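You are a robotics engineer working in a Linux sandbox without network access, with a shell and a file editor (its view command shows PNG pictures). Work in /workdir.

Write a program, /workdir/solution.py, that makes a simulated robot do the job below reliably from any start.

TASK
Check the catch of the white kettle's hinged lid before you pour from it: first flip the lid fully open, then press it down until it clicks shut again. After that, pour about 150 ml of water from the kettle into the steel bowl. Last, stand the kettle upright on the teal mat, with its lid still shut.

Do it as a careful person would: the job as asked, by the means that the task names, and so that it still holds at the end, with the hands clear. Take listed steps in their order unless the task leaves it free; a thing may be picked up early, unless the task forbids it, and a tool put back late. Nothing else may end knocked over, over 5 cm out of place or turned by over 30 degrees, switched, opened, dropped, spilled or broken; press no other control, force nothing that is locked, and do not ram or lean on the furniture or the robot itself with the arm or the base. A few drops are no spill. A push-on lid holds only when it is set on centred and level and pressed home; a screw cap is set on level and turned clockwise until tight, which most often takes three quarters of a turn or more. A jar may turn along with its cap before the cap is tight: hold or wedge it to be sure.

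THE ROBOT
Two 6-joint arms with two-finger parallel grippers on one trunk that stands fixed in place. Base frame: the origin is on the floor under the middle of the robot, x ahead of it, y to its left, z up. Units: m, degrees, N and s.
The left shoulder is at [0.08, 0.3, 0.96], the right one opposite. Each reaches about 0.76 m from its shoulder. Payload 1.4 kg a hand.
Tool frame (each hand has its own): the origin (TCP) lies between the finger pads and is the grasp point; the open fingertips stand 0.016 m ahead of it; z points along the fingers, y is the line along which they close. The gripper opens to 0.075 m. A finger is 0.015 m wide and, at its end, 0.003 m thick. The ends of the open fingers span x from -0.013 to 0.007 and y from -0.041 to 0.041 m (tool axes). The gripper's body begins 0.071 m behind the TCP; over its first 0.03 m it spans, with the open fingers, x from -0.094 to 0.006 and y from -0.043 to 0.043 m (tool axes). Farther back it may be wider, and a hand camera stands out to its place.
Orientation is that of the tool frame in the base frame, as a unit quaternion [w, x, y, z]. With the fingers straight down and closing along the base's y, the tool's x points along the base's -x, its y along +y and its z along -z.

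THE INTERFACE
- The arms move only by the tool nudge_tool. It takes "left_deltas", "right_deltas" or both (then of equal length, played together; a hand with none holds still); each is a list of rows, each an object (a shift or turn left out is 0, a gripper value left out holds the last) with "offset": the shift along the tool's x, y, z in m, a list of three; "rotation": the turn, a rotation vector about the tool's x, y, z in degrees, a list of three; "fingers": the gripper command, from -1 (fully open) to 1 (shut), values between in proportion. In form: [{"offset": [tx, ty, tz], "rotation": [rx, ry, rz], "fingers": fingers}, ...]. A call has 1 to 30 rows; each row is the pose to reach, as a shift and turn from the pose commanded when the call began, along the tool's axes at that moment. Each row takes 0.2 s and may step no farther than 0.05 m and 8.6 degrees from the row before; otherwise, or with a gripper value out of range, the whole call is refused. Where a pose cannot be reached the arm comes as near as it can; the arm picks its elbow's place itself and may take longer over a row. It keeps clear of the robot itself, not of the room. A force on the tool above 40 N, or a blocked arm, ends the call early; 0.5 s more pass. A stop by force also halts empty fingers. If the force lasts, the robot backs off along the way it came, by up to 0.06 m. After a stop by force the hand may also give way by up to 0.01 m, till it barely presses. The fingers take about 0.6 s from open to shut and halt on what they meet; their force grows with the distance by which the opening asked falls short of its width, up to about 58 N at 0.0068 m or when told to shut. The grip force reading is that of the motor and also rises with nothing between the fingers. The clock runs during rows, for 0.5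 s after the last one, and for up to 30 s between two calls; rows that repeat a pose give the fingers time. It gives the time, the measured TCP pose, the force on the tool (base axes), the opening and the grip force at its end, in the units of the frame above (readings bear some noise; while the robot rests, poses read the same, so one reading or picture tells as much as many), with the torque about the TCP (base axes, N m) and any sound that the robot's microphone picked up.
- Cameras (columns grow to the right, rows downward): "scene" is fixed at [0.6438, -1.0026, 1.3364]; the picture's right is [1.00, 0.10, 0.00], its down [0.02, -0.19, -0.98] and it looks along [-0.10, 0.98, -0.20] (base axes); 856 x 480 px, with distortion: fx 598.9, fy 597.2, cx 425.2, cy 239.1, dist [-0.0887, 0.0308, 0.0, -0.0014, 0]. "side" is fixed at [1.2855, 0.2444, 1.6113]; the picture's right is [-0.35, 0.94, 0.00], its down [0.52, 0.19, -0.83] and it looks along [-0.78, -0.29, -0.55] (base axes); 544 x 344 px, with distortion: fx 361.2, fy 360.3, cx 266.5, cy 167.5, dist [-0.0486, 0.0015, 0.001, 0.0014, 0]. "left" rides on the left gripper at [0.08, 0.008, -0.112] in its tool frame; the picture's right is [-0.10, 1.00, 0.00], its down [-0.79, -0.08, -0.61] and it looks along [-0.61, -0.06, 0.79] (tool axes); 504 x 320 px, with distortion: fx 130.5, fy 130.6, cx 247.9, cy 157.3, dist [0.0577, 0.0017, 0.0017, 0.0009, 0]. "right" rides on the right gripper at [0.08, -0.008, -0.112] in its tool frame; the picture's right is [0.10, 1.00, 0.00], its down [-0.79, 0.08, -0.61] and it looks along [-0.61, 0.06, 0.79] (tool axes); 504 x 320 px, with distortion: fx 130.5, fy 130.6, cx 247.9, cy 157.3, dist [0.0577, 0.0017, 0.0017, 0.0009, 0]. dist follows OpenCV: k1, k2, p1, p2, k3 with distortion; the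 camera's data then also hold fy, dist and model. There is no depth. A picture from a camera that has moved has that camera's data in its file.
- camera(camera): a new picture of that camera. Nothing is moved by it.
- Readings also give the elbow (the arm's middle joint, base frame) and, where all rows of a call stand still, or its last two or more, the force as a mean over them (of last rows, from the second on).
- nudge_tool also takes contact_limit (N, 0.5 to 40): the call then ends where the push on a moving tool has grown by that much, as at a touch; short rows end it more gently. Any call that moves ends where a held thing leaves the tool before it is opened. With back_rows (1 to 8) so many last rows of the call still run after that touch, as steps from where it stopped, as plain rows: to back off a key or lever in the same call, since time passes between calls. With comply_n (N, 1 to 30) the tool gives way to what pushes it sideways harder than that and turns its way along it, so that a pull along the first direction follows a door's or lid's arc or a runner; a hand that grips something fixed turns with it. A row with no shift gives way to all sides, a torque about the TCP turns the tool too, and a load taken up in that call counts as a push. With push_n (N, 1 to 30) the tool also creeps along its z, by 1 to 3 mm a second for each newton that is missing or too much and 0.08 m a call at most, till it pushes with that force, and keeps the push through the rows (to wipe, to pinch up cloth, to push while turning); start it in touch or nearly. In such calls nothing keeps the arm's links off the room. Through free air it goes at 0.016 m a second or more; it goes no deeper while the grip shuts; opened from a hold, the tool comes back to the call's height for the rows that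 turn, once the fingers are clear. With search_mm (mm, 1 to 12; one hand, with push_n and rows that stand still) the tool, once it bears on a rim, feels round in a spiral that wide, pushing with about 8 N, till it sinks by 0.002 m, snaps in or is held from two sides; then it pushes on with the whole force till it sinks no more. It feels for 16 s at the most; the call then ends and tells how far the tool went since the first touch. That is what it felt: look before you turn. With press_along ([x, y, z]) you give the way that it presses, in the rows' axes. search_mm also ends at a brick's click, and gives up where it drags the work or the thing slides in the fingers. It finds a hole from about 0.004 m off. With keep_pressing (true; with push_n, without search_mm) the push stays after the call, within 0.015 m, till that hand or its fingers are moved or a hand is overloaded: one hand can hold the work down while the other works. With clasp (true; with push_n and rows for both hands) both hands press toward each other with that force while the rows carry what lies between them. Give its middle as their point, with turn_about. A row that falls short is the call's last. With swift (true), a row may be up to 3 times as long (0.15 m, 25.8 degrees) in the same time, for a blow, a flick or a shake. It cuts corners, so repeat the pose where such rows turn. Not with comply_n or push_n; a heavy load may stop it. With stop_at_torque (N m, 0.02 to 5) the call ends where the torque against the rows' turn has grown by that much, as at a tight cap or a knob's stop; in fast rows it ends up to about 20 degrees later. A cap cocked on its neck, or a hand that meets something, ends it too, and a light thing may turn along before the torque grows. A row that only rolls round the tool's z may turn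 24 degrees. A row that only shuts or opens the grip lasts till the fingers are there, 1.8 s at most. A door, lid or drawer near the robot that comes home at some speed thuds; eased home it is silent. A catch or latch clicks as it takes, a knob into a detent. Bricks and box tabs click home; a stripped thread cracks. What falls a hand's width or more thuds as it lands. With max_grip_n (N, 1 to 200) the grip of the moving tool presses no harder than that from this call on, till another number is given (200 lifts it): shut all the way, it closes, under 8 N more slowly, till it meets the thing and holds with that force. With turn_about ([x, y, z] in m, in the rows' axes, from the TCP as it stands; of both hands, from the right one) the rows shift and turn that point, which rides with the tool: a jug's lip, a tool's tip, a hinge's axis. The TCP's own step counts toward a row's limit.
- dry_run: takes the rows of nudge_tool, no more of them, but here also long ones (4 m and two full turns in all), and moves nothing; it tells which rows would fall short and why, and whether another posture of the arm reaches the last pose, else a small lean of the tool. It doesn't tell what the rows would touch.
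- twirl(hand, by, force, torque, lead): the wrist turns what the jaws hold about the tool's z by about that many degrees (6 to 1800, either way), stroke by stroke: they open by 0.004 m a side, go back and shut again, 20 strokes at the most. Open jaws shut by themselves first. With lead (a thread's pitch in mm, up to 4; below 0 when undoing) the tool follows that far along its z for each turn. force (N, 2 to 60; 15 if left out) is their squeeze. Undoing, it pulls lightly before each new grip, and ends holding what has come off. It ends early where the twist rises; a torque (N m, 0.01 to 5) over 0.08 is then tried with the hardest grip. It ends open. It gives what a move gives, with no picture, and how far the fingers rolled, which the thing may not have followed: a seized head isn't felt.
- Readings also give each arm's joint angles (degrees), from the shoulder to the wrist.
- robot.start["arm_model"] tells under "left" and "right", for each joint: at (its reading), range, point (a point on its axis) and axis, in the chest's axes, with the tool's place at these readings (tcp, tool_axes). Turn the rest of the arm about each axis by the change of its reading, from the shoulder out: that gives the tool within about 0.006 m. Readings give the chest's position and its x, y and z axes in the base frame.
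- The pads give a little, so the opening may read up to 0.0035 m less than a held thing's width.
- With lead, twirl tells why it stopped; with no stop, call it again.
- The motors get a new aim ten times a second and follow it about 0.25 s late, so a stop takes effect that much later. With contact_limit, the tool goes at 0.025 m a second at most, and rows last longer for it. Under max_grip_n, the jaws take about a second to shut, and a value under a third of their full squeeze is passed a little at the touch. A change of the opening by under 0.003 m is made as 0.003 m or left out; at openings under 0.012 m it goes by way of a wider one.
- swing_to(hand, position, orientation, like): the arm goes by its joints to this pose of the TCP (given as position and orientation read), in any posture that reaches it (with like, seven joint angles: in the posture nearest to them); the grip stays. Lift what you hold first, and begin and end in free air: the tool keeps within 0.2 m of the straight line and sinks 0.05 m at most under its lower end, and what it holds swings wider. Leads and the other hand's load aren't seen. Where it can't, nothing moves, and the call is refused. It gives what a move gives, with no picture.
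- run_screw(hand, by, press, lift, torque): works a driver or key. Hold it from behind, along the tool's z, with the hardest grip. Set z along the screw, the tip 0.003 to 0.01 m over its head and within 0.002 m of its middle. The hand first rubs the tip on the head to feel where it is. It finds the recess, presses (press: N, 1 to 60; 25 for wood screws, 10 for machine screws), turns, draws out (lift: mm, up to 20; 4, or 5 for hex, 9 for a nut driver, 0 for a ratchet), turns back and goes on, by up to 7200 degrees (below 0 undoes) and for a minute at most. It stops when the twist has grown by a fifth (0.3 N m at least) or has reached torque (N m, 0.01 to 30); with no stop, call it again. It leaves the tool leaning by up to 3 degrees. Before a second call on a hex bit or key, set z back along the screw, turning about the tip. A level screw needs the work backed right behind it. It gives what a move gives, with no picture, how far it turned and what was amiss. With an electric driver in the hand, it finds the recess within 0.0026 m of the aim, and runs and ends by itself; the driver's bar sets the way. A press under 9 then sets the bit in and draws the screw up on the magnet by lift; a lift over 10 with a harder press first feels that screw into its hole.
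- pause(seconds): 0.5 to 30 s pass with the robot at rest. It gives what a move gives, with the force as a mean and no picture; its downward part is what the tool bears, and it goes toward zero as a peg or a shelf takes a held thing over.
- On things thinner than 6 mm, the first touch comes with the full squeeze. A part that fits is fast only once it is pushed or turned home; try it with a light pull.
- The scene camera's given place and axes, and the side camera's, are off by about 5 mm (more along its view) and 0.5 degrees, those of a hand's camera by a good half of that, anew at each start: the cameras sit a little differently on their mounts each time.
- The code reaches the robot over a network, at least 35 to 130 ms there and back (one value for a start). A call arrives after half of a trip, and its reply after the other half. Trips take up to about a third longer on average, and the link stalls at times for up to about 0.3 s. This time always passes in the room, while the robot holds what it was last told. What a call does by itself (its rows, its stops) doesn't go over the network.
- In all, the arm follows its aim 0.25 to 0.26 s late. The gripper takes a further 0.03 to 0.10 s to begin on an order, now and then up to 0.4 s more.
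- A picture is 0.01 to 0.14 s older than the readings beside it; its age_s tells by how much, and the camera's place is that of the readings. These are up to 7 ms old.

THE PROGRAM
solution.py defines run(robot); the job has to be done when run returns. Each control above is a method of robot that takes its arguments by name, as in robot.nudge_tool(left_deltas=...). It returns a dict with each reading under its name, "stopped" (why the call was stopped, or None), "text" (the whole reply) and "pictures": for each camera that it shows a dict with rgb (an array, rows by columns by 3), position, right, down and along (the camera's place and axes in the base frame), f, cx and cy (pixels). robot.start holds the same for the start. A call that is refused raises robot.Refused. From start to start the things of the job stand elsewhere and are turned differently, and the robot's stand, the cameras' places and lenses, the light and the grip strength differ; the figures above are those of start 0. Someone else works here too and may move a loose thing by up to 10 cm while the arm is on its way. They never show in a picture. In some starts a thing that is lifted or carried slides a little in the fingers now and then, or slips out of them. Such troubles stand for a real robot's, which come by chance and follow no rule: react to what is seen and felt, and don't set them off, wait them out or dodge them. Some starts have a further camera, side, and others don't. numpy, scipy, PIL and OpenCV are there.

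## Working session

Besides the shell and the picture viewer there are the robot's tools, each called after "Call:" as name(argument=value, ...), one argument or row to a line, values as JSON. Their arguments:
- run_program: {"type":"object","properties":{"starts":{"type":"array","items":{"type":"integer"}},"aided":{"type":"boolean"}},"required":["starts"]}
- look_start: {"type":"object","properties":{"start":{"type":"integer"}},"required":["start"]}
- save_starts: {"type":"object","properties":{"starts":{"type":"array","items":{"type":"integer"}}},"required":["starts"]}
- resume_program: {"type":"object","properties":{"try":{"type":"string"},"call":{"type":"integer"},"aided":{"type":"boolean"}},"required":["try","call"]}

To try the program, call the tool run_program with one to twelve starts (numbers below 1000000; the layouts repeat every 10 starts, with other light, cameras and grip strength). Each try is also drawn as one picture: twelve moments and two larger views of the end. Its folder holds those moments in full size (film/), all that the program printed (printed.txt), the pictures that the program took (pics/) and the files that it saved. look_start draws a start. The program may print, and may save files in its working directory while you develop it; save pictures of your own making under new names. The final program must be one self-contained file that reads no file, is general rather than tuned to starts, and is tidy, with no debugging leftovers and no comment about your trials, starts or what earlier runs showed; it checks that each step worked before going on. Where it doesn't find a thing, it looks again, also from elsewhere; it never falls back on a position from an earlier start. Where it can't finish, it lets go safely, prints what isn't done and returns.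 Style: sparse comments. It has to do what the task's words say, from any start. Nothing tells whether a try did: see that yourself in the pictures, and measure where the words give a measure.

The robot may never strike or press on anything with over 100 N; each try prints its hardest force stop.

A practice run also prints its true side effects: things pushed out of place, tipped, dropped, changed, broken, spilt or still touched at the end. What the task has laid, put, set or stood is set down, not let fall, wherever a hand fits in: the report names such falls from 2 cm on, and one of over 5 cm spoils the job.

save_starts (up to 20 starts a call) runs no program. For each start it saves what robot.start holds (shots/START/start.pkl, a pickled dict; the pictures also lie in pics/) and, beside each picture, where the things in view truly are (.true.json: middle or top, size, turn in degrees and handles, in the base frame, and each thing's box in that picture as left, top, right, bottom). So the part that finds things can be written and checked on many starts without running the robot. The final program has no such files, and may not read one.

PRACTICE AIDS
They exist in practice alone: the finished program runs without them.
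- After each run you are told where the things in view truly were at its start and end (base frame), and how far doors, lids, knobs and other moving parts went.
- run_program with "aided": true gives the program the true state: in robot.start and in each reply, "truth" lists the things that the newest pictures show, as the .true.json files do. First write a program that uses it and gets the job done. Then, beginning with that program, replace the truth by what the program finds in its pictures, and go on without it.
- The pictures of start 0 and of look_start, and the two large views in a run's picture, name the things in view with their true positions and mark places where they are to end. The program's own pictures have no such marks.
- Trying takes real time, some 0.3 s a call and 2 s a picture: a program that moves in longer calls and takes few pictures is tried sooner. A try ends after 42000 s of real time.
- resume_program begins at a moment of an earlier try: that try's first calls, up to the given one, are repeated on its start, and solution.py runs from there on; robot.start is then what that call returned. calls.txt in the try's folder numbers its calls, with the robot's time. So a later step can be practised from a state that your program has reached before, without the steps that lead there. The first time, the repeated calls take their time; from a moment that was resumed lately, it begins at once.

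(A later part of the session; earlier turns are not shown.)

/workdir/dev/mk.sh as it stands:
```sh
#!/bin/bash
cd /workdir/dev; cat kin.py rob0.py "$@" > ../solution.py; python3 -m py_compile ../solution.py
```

Call:
run_program(
  starts=[100,101,142,103,104,215,106,107,108,109,173,165],
  aided=true,
)

```text
start 100: the program ran to its end; ended at 285 s after 303 calls; force stops 0; side effects: none; picture: runs/046_start100/film.png
truly, at the start (base frame, m): kettle lid middle [0.467, 0.134, 1.099], turned to -0.0 degrees (shut 0.0, open 82.0); kettle middle [0.495, 0.133, 0.998], turned -3.0 degrees; steel mixing bowl middle [0.498, -0.248, 0.962], turned 97.0 degrees; silicone mat middle [0.749, 0.045, 0.903], turned 90.0 degrees; silicone spatula middle [0.468, -0.531, 0.906], turned -90.0 degrees; kettle switch middle [0.515, 0.035, 0.922], turned to -0.0 degrees (shut 0.0, open 14.0); medium glass beaker middle [0.701, 0.24, 0.947], turned -102.0 degrees; rinsing beaker middle [0.724, 0.367, 0.963], turned -82.0 degrees
truly, at the end (base frame, m): kettle lid middle [0.74, 0.021, 1.105], turned to -0.0 degrees (shut 0.0, open 82.0); kettle middle [0.716, 0.007, 1.004], turned -149.0 degrees; steel mixing bowl middle [0.498, -0.248, 0.962], turned 97.0 degrees; silicone mat middle [0.749, 0.045, 0.903], turned 90.0 degrees; silicone spatula middle [0.468, -0.531, 0.906], turned -90.0 degrees
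truly, parts that move: kettle lid turns from 0 (shut) to 82 (open) degrees: -0 at the start, -0 to 82 on the way, -0 at the end; kettle switch turns from 0 (shut) to 14 (open) degrees: -0 at the start, -0 to -0 on the way, 0 at the end; blender run button slides from 0 (shut) to 3 (open) mm: -0 at the start, -0 to -0 on the way, -0 at the end; blender speed switch slides from 0 (shut) to 13 (open) mm: 0 at the start, 0 to 0 on the way, 0 at the end
[ 150.7   230 #156] WEIGH [11.45 11.15 11.37 11.49 11.25 11.21 11.27 11.32] 11.32
[ 203.6   316 #216] OFF injected 0.035 at 1.032 0.0
Trying again: the handle is not between the fingers.
[ 212.7   329 #224] OFF 0.351
[ 232.8   409 #245] OFF injected 0.042 at 1.031 0.0
Trying again: the handle is not between the fingers.
[ 241.2   421 #253] OFF 0.35
[ 284.9   485 #303] OFF 0.015
Done, with about 150 ml poured.

start 101: the program ran to its end; ended at 386 s after 387 calls; force stops 0; side effects: kettle tipped; picture: runs/046_start101/film.png
truly, at the start (base frame, m): kettle lid middle [0.472, 0.164, 1.099], turned to -0.0 degrees (shut 0.0, open 82.0); kettle middle [0.491, 0.144, 0.998], turned -45.0 degrees; steel mixing bowl middle [0.498, -0.234, 0.962], turned -78.0 degrees; silicone mat middle [0.7, 0.044, 0.903], turned -90.0 degrees; silicone spatula middle [0.468, -0.531, 0.906], turned -90.0 degrees; kettle switch middle [0.44, 0.058, 0.922], turned to -0.0 degrees (shut 0.0, open 14.0); medium glass beaker middle [0.701, 0.223, 0.947], turned -102.0 degrees; rinsing beaker middle [0.724, 0.35, 0.963], turned -82.0 degrees; cream jar lid middle [0.665, -0.55, 0.949], turned -80.0 degrees
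truly, at the end (base frame, m): kettle lid middle [0.466, -0.042, 1.097], turned to -0.0 degrees (shut 0.0, open 82.0); kettle middle [0.488, -0.004, 1.002], turned -116.0 degrees; steel mixing bowl middle [0.499, -0.24, 0.962], turned -77.0 degrees; silicone mat middle [0.701, 0.044, 0.903], turned -90.0 degrees; kettle switch middle [0.419, 0.067, 0.926], turned to -0.0 degrees (shut 0.0, open 14.0); silicone spatula middle [0.468, -0.531, 0.906], turned -90.0 degrees
truly, parts that move: kettle lid turns from 0 (shut) to 82 (open) degrees: -0 at the start, -0 to 82 on the way, -0 at the end; kettle switch turns from 0 (shut) to 14 (open) degrees: -0 at the start, -0 to -0 on the way, -0 at the end
[ 152.6   229 #156] WEIGH [11.49 10.93 11.00 10.83 11.09 11.00 10.99 10.92] 10.97
[ 214.2   437 #224] OFF injected 0.026 at 1.098 0.0
Trying again: the handle is not between the fingers.
[ 253.5   512 #263] OFF 0.376
Trying again: the right hand has lost sight of the kettle.
Trying again: the kettle is not to be seen.
Trying again: the kettle is not to be seen.
Trying again: the kettle is not to be seen.
Not done: stand the kettle on the mat. Reason: the kettle is not to be seen.

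start 142: the program ran to its end; ended at 347 s after 374 calls; force stops 0; side effects: none; picture: runs/046_start142/film.png
truly, at the start (base frame, m): kettle lid middle [0.484, 0.241, 1.099], turned to -0.0 degrees (shut 0.0, open 82.0); kettle middle [0.456, 0.24, 0.998], turned -177.0 degrees; steel mixing bowl middle [0.546, -0.155, 0.962], turned -142.0 degrees; silicone mat middle [0.713, 0.143, 0.903], turned 102.0 degrees; silicone spatula middle [0.468, -0.481, 0.906], turned -90.0 degrees; kettle switch middle [0.427, 0.336, 0.922], turned to -0.0 degrees (shut 0.0, open 14.0); cream jar lid middle [0.665, -0.5, 0.949], turned -80.0 degrees; cream jar middle [0.665, -0.5, 0.926], turned -80.0 degrees; cream jar lid middle [0.645, -0.625, 0.949], turned -60.0 degrees
truly, at the end (base frame, m): kettle lid middle [0.707, 0.143, 1.105], turned to -0.0 degrees (shut 0.0, open 82.0); kettle middle [0.683, 0.157, 1.004], turned 150.0 degrees; steel mixing bowl middle [0.546, -0.155, 0.962], turned -142.0 degrees; silicone mat middle [0.716, 0.143, 0.903], turned 102.0 degrees; silicone spatula middle [0.468, -0.481, 0.906], turned -90.0 degrees
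truly, parts that move: kettle lid turns from 0 (shut) to 82 (open) degrees: -0 at the start, -0 to 82 on the way, -0 at the end; kettle switch turns from 0 (shut) to 14 (open) degrees: -0 at the start, -0 to -0 on the way, 0 at the end
Trying again: the catch hasn't let go.
[ 174.4   256 #193] WEIGH [11.22 11.02 10.76 10.92 10.98 11.07 10.82 11.12] 10.95
[ 225.2   337 #251] OFF injected 0.043 at 1.041 0.0
Trying again: the handle is not between the fingers.
[ 234.8   350 #259] OFF 0.308
[ 254.2   448 #280] OFF injected 0.038 at 1.046 0.0
Trying again: the handle is not between the fingers.
[ 262.9   490 #288] OFF 0.328
[ 290.6   637 #321]   OFF unseen grip l 0.31 0.022 held [0.128 0.006 0.089] [ 0.08  0.96 -0.28] com [ 0.0094
[ 294.4   647 #326]   OFF unseen grip l 0.33 0.022 held [0.128 0.006 0.089] [ 0.08  0.96 -0.28] com [ 0.0094
[ 311.4   670 #338] OFF 0.041
Trying again: the kettle doesn't sit right in the fingers.
[ 346.1   710 #373] OFF 0.007
Done, with about 150 ml poured.

start 103: the program ran to its end; ended at 245 s after 277 calls; force stops 0; side effects: none; picture: runs/046_start103/film.png
truly, at the start (base frame, m): kettle lid middle [0.448, 0.152, 1.099], turned to -0.0 degrees (shut 0.0, open 82.0); kettle middle [0.42, 0.159, 0.998], turned 167.0 degrees; steel mixing bowl middle [0.582, -0.218, 0.962], turned 85.0 degrees; silicone mat middle [0.743, 0.044, 0.903], turned -3.0 degrees; kettle switch middle [0.419, 0.259, 0.922], turned to -0.0 degrees (shut 0.0, open 14.0); silicone spatula middle [0.468, -0.531, 0.906], turned -90.0 degrees; medium glass beaker middle [0.701, 0.248, 0.947], turned -102.0 degrees; rinsing beaker middle [0.724, 0.375, 0.963], turned -82.0 degrees; cream jar lid middle [0.665, -0.55, 0.949], turned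 -80.0 degrees
truly, at the end (base frame, m): kettle lid middle [0.733, 0.039, 1.105], turned to -0.0 degrees (shut 0.0, open 82.0); kettle middle [0.71, 0.023, 1.004], turned -144.0 degrees; steel mixing bowl middle [0.582, -0.218, 0.962], turned 85.0 degrees; silicone mat middle [0.743, 0.044, 0.903], turned -3.0 degrees; silicone spatula middle [0.468, -0.531, 0.906], turned -90.0 degrees
truly, parts that move: kettle lid turns from 0 (shut) to 82 (open) degrees: -0 at the start, -0 to 82 on the way, -0 at the end; kettle switch turns from 0 (shut) to 14 (open) degrees: -0 at the start, -0 to -0 on the way, 0 at the end
[  79.7   123 #88] OFF injected 0.039 at 1.043 0.0
Trying again: the handle is not between the fingers.
[ 124.5   181 #140] WEIGH [10.99 10.69 10.85 10.80 10.71 10.80 10.85 10.72] 10.79
[ 174.3   257 #197] OFF injected 0.033 at 1.029 0.0238
Trying again: the mat is out of reach.
[ 200.9   300 #227] OFF 0.294
[ 244.4   366 #277] OFF 0.009
Done, with about 150 ml poured.

start 104: the program ran to its end; ended at 216 s after 228 calls; force stops 0; side effects: none; picture: runs/046_start104/film.png
truly, at the start (base frame, m): kettle lid middle [0.493, 0.021, 1.099], turned to -0.0 degrees (shut 0.0, open 82.0); kettle middle [0.484, -0.006, 0.998], turned -109.0 degrees; steel mixing bowl middle [0.51, -0.353, 0.962], turned 2.0 degrees; silicone mat middle [0.7, -0.058, 0.903], turned -90.0 degrees; silicone spatula middle [0.468, -0.631, 0.906], turned -90.0 degrees; kettle switch middle [0.384, 0.004, 0.922], turned to -0.0 degrees (shut 0.0, open 14.0); rinsing beaker middle [0.724, 0.248, 0.963], turned -82.0 degrees; medium glass beaker middle [0.701, 0.121, 0.947], turned -102.0 degrees
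truly, at the end (base frame, m): kettle lid middle [0.687, -0.065, 1.105], turned to -0.0 degrees (shut 0.0, open 82.0); kettle middle [0.669, -0.043, 1.004], turned 131.0 degrees; steel mixing bowl middle [0.51, -0.353, 0.962], turned 2.0 degrees; silicone mat middle [0.7, -0.058, 0.903], turned -90.0 degrees; silicone spatula middle [0.468, -0.631, 0.906], turned -90.0 degrees
truly, parts that move: kettle lid turns from 0 (shut) to 82 (open) degrees: -0 at the start, -0 to 82 on the way, -0 at the end; kettle switch turns from 0 (shut) to 14 (open) degrees: -0 at the start, -0 to -0 on the way, 0 at the end
[ 183.0   286 #188] WEIGH [11.60 10.94 10.86 11.36 10.95 11.01 10.94 11.17] 11.05
[ 216.2   338 #227] OFF 0.013
Done, with about 150 ml poured.

start 215: the program ran to its end; ended at 241 s after 264 calls; force stops 0; side effects: none; picture: runs/046_start215/film.png
truly, at the start (base frame, m): kettle lid middle [0.439, 0.095, 1.099], turned to -0.0 degrees (shut 0.0, open 82.0); kettle middle [0.433, 0.123, 0.998], turned 103.0 degrees; steel mixing bowl middle [0.455, -0.21, 0.962], turned -177.0 degrees; silicone mat middle [0.716, -0.019, 0.903], turned 9.0 degrees; kettle switch middle [0.522, 0.168, 0.922], turned to -0.0 degrees (shut 0.0, open 14.0); silicone spatula middle [0.468, -0.581, 0.906], turned -90.0 degrees; medium glass beaker middle [0.701, 0.188, 0.947], turned -102.0 degrees; rinsing beaker middle [0.724, 0.315, 0.963], turned -82.0 degrees
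truly, at the end (base frame, m): kettle lid middle [0.665, 0.0, 1.105], turned to -0.0 degrees (shut 0.0, open 82.0); kettle middle [0.645, 0.019, 1.004], turned 139.0 degrees; steel mixing bowl middle [0.455, -0.21, 0.962], turned -177.0 degrees; silicone mat middle [0.716, -0.019, 0.903], turned 9.0 degrees; silicone spatula middle [0.468, -0.581, 0.906], turned -90.0 degrees
truly, parts that move: kettle lid turns from 0 (shut) to 82 (open) degrees: -0 at the start, -0 to 82 on the way, -0 at the end; kettle switch turns from 0 (shut) to 14 (open) degrees: -0 at the start, -0 to -0 on the way, 0 at the end
[ 101.6   153 #122] WEIGH [11.31 10.75 10.96 11.26 10.86 11.15 11.03 11.04] 11.05
[ 168.1   258 #202] OFF injected 0.026 at 1.138 0.022
[ 171.0   265 #206]   OFF unseen grip l 0.18 0.022 held [0.125 0.014 0.111] [-0.00  0.99 -0.10] com [ 0.0289
[ 174.9   276 #211]   OFF unseen grip l 0.17 0.022 held [0.125 0.014 0.111] [-0.00  0.99 -0.10] com [ 0.0289
[ 192.6   302 #224] OFF 0.048
Trying again: the left hand has lost sight of the kettle.
[ 201.5   312 #230] OFF 0.048
Trying again: the knob is out of reach.
[ 209.3   322 #237] OFF 0.048
Trying again: the knob is out of reach.
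[ 217.1   332 #244] OFF 0.048
Trying again: the knob is out of reach.
[ 225.1   341 #251] OFF 0.048
Trying again: the knob is out of reach.
[ 233.2   352 #258] OFF 0.048
Not done: stand the kettle on the mat. Reason: the knob is out of reach.

start 106: the program ran to its end; ended at 232 s after 270 calls; force stops 0; side effects: none; picture: runs/046_start106/film.png
truly, at the start (base frame, m): kettle lid middle [0.543, 0.227, 1.099], turned to -0.0 degrees (shut 0.0, open 82.0); kettle middle [0.542, 0.199, 0.998], turned -90.0 degrees; steel mixing bowl middle [0.478, -0.252, 0.962], turned -101.0 degrees; silicone mat middle [0.754, 0.14, 0.903], turned -175.0 degrees; kettle switch middle [0.446, 0.174, 0.922], turned to -0.0 degrees (shut 0.0, open 14.0); silicone spatula middle [0.468, -0.581, 0.906], turned -90.0 degrees; medium glass beaker middle [0.701, 0.315, 0.947], turned -102.0 degrees; rinsing beaker middle [0.724, 0.442, 0.963], turned -82.0 degrees
truly, at the end (base frame, m): kettle lid middle [0.747, 0.133, 1.105], turned to -0.0 degrees (shut 0.0, open 82.0); kettle middle [0.727, 0.114, 1.004], turned -137.0 degrees; steel mixing bowl middle [0.478, -0.252, 0.962], turned -101.0 degrees; silicone mat middle [0.754, 0.14, 0.903], turned -175.0 degrees; silicone spatula middle [0.468, -0.581, 0.906], turned -90.0 degrees
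truly, parts that move: kettle lid turns from 0 (shut) to 82 (open) degrees: -0 at the start, -0 to 82 on the way, -0 at the end; kettle switch turns from 0 (shut) to 14 (open) degrees: -0 at the start, -0 to -0 on the way, 0 at the end
[ 107.7   168 #127] WEIGH [11.32 11.01 11.16 11.08 10.83 11.17 10.83 10.91] 11.0
[ 154.6   243 #182] OFF injected 0.036 at 1.034 0.0
Trying again: the handle is not between the fingers.
[ 163.9   257 #190] OFF 0.271
[ 185.9   325 #216] OFF injected 0.034 at 1.035 0.0
Trying again: the handle is not between the fingers.
[ 194.3   337 #224] OFF 0.272
[ 232.0   401 #270] OFF 0.01
Done, with about 150 ml poured.

start 107: the program ran to its end; ended at 243 s after 282 calls; force stops 0; side effects: none; picture: runs/046_start107/film.png
truly, at the start (base frame, m): kettle lid middle [0.424, 0.178, 1.099], turned to -0.0 degrees (shut 0.0, open 82.0); kettle middle [0.417, 0.15, 0.998], turned -102.0 degrees; steel mixing bowl middle [0.461, -0.22, 0.962], turned -34.0 degrees; silicone mat middle [0.709, 0.119, 0.903], turned -155.0 degrees; kettle switch middle [0.318, 0.148, 0.922], turned to -0.0 degrees (shut 0.0, open 14.0); silicone spatula middle [0.468, -0.581, 0.906], turned -90.0 degrees; medium glass beaker middle [0.701, 0.312, 0.947], turned -102.0 degrees; rinsing beaker middle [0.724, 0.439, 0.963], turned -82.0 degrees
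truly, at the end (base frame, m): kettle lid middle [0.69, 0.116, 1.105], turned to -0.0 degrees (shut 0.0, open 82.0); kettle middle [0.68, 0.09, 1.004], turned -109.0 degrees; steel mixing bowl middle [0.461, -0.22, 0.962], turned -34.0 degrees; silicone mat middle [0.71, 0.119, 0.903], turned -154.0 degrees; silicone spatula middle [0.468, -0.581, 0.906], turned -90.0 degrees
truly, parts that move: kettle lid turns from 0 (shut) to 82 (open) degrees: -0 at the start, -0 to 82 on the way, -0 at the end; kettle switch turns from 0 (shut) to 14 (open) degrees: -0 at the start, -0 to -0 on the way, 0 at the end
[ 110.7   171 #129] WEIGH [12.24 11.75 11.61 11.83 11.39 11.93 11.69 11.83] 11.71
[ 168.5   480 #199] OFF injected 0.026 at 1.107 0.0221
[ 181.0   575 #216]   OFF unseen grip l 0.4 0.0221 held [0.121 0.011 0.148] [-0.56  0.74  0.38] com [0.0676 0.
[ 198.6   598 #230] OFF 0.092
[ 219.5   624 #254] OFF injected 0.035 at 0.99 0.0227
[ 243.3   658 #282] OFF 0.021
Done, with about 150 ml poured.

start 108: the program ran to its end; ended at 197 s after 223 calls; force stops 0; side effects: none; picture: runs/046_start108/film.png
truly, at the start (base frame, m): kettle lid middle [0.459, 0.247, 1.099], turned to -0.0 degrees (shut 0.0, open 82.0); kettle middle [0.455, 0.219, 0.998], turned -97.0 degrees; steel mixing bowl middle [0.561, -0.165, 0.962], turned 1.0 degrees; silicone mat middle [0.734, 0.19, 0.903], turned -23.0 degrees; kettle switch middle [0.357, 0.206, 0.922], turned to -0.0 degrees (shut 0.0, open 14.0); silicone spatula middle [0.468, -0.481, 0.906], turned -90.0 degrees; medium glass beaker middle [0.654, 0.379, 0.947], turned -102.0 degrees; cream jar lid middle [0.665, -0.5, 0.949], turned -80.0 degrees; cream jar middle [0.665, -0.5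, 0.926], turned -80.0 degrees; cream jar lid middle [0.645, -0.625, 0.949], turned -60.0 degrees
truly, at the end (base frame, m): kettle lid middle [0.723, 0.179, 1.105], turned to -0.0 degrees (shut 0.0, open 82.0); kettle middle [0.705, 0.157, 1.004], turned -129.0 degrees; steel mixing bowl middle [0.561, -0.165, 0.962], turned 1.0 degrees; silicone mat middle [0.734, 0.19, 0.903], turned -23.0 degrees; silicone spatula middle [0.468, -0.481, 0.906], turned -90.0 degrees
truly, parts that move: kettle lid turns from 0 (shut) to 82 (open) degrees: -0 at the start, -0 to 82 on the way, -0 at the end; kettle switch turns from 0 (shut) to 14 (open) degrees: -0 at the start, -0 to -0 on the way, 0 at the end
[ 117.0   178 #131] WEIGH [11.45 11.13 11.15 10.96 11.14 11.33 11.14 11.02] 11.12
[ 169.2   248 #191] OFF injected 0.035 at 1.008 0.0229
[ 196.7   298 #223] OFF 0.025
Done, with about 150 ml poured.

start 109: the program ran to its end; ended at 352 s after 389 calls; force stops 0; side effects: none; picture: runs/046_start109/film.png
truly, at the start (base frame, m): kettle lid middle [0.5, 0.165, 1.099], turned to -0.0 degrees (shut 0.0, open 82.0); kettle middle [0.476, 0.151, 0.998], turned -150.0 degrees; steel mixing bowl middle [0.647, -0.166, 0.962], turned 154.0 degrees; silicone mat middle [0.7, 0.171, 0.903], turned -90.0 degrees; kettle switch middle [0.406, 0.222, 0.922], turned to -0.0 degrees (shut 0.0, open 14.0); silicone spatula middle [0.468, -0.581, 0.906], turned -90.0 degrees; medium glass beaker middle [0.701, 0.35, 0.947], turned -102.0 degrees
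truly, at the end (base frame, m): kettle lid middle [0.605, 0.145, 1.104], turned to -0.0 degrees (shut 0.0, open 82.0); kettle middle [0.589, 0.161, 1.001], turned 150.0 degrees; steel mixing bowl middle [0.647, -0.167, 0.962], turned 153.0 degrees; silicone mat middle [0.719, 0.179, 0.903], turned -83.0 degrees; silicone spatula middle [0.468, -0.581, 0.906], turned -90.0 degrees; kettle switch middle [0.623, 0.257, 0.929], turned to 0.0 degrees (shut 0.0, open 14.0)
truly, parts that move: kettle lid turns from 0 (shut) to 82 (open) degrees: -0 at the start, -0 to 82 on the way, -0 at the end; kettle switch turns from 0 (shut) to 14 (open) degrees: -0 at the start, -0 to -0 on the way, 0 at the end
[ 107.9   172 #127] WEIGH [10.86 11.02 10.57 10.92 10.28 10.84 10.14 10.76] 10.59
[ 156.8   240 #185] OFF injected 0.026 at 1.106 0.0254
Trying again: the left arm was stopped (stopped (left hand): the held thing left the tool; the commanded pose
[ 201.0   444 #230] OFF 0.1
Trying again: the left hand has lost sight of the kettle.
[ 234.7   501 #266] OFF 0.097
Trying again: the left hand has lost sight of the kettle.
[ 268.1   553 #302] OFF 0.096
Trying again: the left hand has lost sight of the kettle.
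[ 302.1   601 #338] OFF 0.1
Trying again: the left hand has lost sight of the kettle.
[ 336.1   647 #374] OFF 0.097
Not done: stand the kettle on the mat. Reason: the left hand has lost sight of the kettle.

start 173: the program crashed; ended at 289 s after 310 calls; force stops 0; side effects: none; picture: runs/046_start173/film.png
truly, at the start (base frame, m): kettle lid middle [0.448, 0.152, 1.099], turned to -0.0 degrees (shut 0.0, open 82.0); kettle middle [0.42, 0.159, 0.998], turned 167.0 degrees; steel mixing bowl middle [0.582, -0.218, 0.962], turned 85.0 degrees; silicone mat middle [0.743, 0.044, 0.903], turned -3.0 degrees; kettle switch middle [0.419, 0.259, 0.922], turned to -0.0 degrees (shut 0.0, open 14.0); silicone spatula middle [0.468, -0.531, 0.906], turned -90.0 degrees; medium glass beaker middle [0.701, 0.248, 0.947], turned -102.0 degrees; rinsing beaker middle [0.724, 0.375, 0.963], turned -82.0 degrees; cream jar lid middle [0.665, -0.55, 0.949], turned -80.0 degrees
truly, at the end (base frame, m): kettle lid middle [0.434, 0.089, 1.099], turned to -0.0 degrees (shut 0.0, open 82.0); kettle middle [0.409, 0.101, 0.998], turned 155.0 degrees; steel mixing bowl middle [0.582, -0.218, 0.962], turned 85.0 degrees; silicone mat middle [0.743, 0.044, 0.903], turned -3.0 degrees; silicone spatula middle [0.468, -0.531, 0.906], turned -90.0 degrees; kettle switch middle [0.428, 0.199, 0.922], turned to 0.0 degrees (shut 0.0, open 14.0)
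truly, parts that move: kettle lid turns from 0 (shut) to 82 (open) degrees: -0 at the start, -0 to 82 on the way, -0 at the end; kettle switch turns from 0 (shut) to 14 (open) degrees: -0 at the start, -0 to -0 on the way, 0 at the end
[  97.2   152 #114] WEIGH [11.27 11.03 11.00 10.95 10.92 11.01 10.98 10.78] 10.94
[ 144.3   217 #167] OFF injected 0.039 at 1.031 0.0
Trying again: the handle is not between the fingers.
[ 153.6   226 #175] OFF 0.316
[ 174.8   400 #199] OFF injected 0.034 at 1.046 0.0
Trying again: the handle is not between the fingers.
[ 182.8   429 #206] OFF 0.313
Traceback (most recent call last):
  File "solution.py", line 1319, in run
    try: _run(robot)
         ~~~~^^^^^^^
  File "solution.py", line 1232, in run
    job.persist(steps[0][1], 6)
    ~~~~~~~~~~~^^^^^^^^^^^^^^^^
  File "solution.py", line 816, in persist
    return action()
  File "solution.py", line 1274, in new
    try: r = old(self, *a, **k)
             ~~~^^^^^^^^^^^^^^^
  File "solution.py", line 1221, in stand_on_mat
    self.move_to_mat()
    ~~~~~~~~~~~~~~~~^^
  File "solution.py", line 1274, in new
    try: r = old(self, *a, **k)
             ~~~^^^^^^^^^^^^^^^
  File "solution.py", line 1195, in move_to_mat
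    self.pass_to(arm)
    ~~~~~~~~~~~~^^^^^
  File "solution.py", line 1274, in new
    try: r = old(self, *a, **k)
             ~~~^^^^^^^^^^^^^^^
  File "solution.py", line 1181, in pass_to
    self.lift()
    ~~~~~~~~~^^
  File "solution.py", line 1339, in lift
    _lift(self)
    ~~~~~^^^^^^
  File "solution.py", line 1274, in new
    try: r = old(self, *a, **k)
             ~~~^^^^^^^^^^^^^^^
  File "solution.py", line 1027, in lift
    self.look_at_grip()
    ~~~~~~~~~~~~~~~~~^^
  File "solution.py", line 1274, in new
    try: r = old(self, *a, **k)
             ~~~^^^^^^^^^^^^^^^
  File "solution.py", line 858, in look_at_grip
    if arm.opening > 0.024:  # the fingers may have given and be shutting again
       ^^^^^^^^^^^
AttributeError: 'NoneType' object has no attribute 'opening'

start 165: the program ran to its end; ended at 375 s after 395 calls; force stops 0; side effects: none; picture: runs/046_start165/film.png
truly, at the start (base frame, m): kettle lid middle [0.439, 0.095, 1.099], turned to -0.0 degrees (shut 0.0, open 82.0); kettle middle [0.433, 0.123, 0.998], turned 103.0 degrees; steel mixing bowl middle [0.455, -0.21, 0.962], turned -177.0 degrees; silicone mat middle [0.716, -0.019, 0.903], turned 9.0 degrees; kettle switch middle [0.522, 0.168, 0.922], turned to -0.0 degrees (shut 0.0, open 14.0); silicone spatula middle [0.468, -0.581, 0.906], turned -90.0 degrees; medium glass beaker middle [0.701, 0.188, 0.947], turned -102.0 degrees; rinsing beaker middle [0.724, 0.315, 0.963], turned -82.0 degrees
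truly, at the end (base frame, m): kettle lid middle [0.711, -0.027, 1.105], turned to -0.0 degrees (shut 0.0, open 82.0); kettle middle [0.684, -0.037, 1.004], turned -160.0 degrees; steel mixing bowl middle [0.455, -0.21, 0.962], turned -177.0 degrees; silicone mat middle [0.716, -0.019, 0.903], turned 8.0 degrees; silicone spatula middle [0.468, -0.581, 0.906], turned -90.0 degrees
truly, parts that move: kettle lid turns from 0 (shut) to 82 (open) degrees: -0 at the start, -0 to 82 on the way, -0 at the end; kettle switch turns from 0 (shut) to 14 (open) degrees: -0 at the start, -0 to -0 on the way, 0 at the end
[ 135.7   185 #137] OFF injected 0.036 at 1.043 0.0
Trying again: the handle is not between the fingers.
[ 260.7   361 #268] WEIGH [11.35 11.39 11.07 11.46 11.05 11.35 11.03 11.26] 11.2
[ 319.2   450 #333] OFF injected 0.033 at 1.02 0.0
Trying again: the handle is not between the fingers.
[ 329.3   463 #342] OFF 0.368
[ 374.5   525 #393] OFF 0.009
Done, with about 150 ml poured.
```

```bash
cd /workdir/src; ls -la; cat mk.sh; wc -l *.py
```

```text
total 124
drwxr-xr-x  2 agent agent  4096 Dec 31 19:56 .
drwxr-xr-x 10 agent agent  4096 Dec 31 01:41 ..
-rw-r--r--  1 agent agent  6040 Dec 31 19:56 a_geom.py
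-rw-r--r--  1 agent agent 15612 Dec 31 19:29 b_see.py
-rw-r--r--  1 agent agent  8289 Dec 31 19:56 c_arm.py
-rw-r--r--  1 agent agent 29123 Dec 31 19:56 d_job.py
-rwxr-xr-x  1 agent agent   130 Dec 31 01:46 mk.sh
-rw-r--r--  1 agent agent   330 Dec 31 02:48 x_dry.py
-rw-r--r--  1 agent agent   247 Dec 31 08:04 x_exp.py
-rw-r--r--  1 agent agent   629 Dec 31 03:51 x_exp2.py
-rw-r--r--  1 agent agent  1236 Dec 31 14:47 x_exp3.py
-rw-r--r--  1 agent agent   860 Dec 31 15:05 x_exp4.py
-rw-r--r--  1 agent agent    48 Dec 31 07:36 x_lid.py
-rw-r--r--  1 agent agent  5516 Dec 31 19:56 x_log.py
-rw-r--r--  1 agent agent   111 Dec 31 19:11 x_noside.py
-rw-r--r--  1 agent agent   848 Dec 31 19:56 x_slip.py
-rw-r--r--  1 agent agent  2178 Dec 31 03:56 x_wet.py
#!/bin/bash
cd /workdir/src; cat a_geom.py b_see.py c_arm.py d_job.py "$@" > ../solution.py; python3 -m py_compile ../solution.py
  158 a_geom.py
  290 b_see.py
  171 c_arm.py
  619 d_job.py
    7 x_dry.py
    5 x_exp.py
   12 x_exp2.py
   19 x_exp3.py
   15 x_exp4.py
    1 x_lid.py
   84 x_log.py
    3 x_noside.py
   18 x_slip.py
   26 x_wet.py
 1428 total
```

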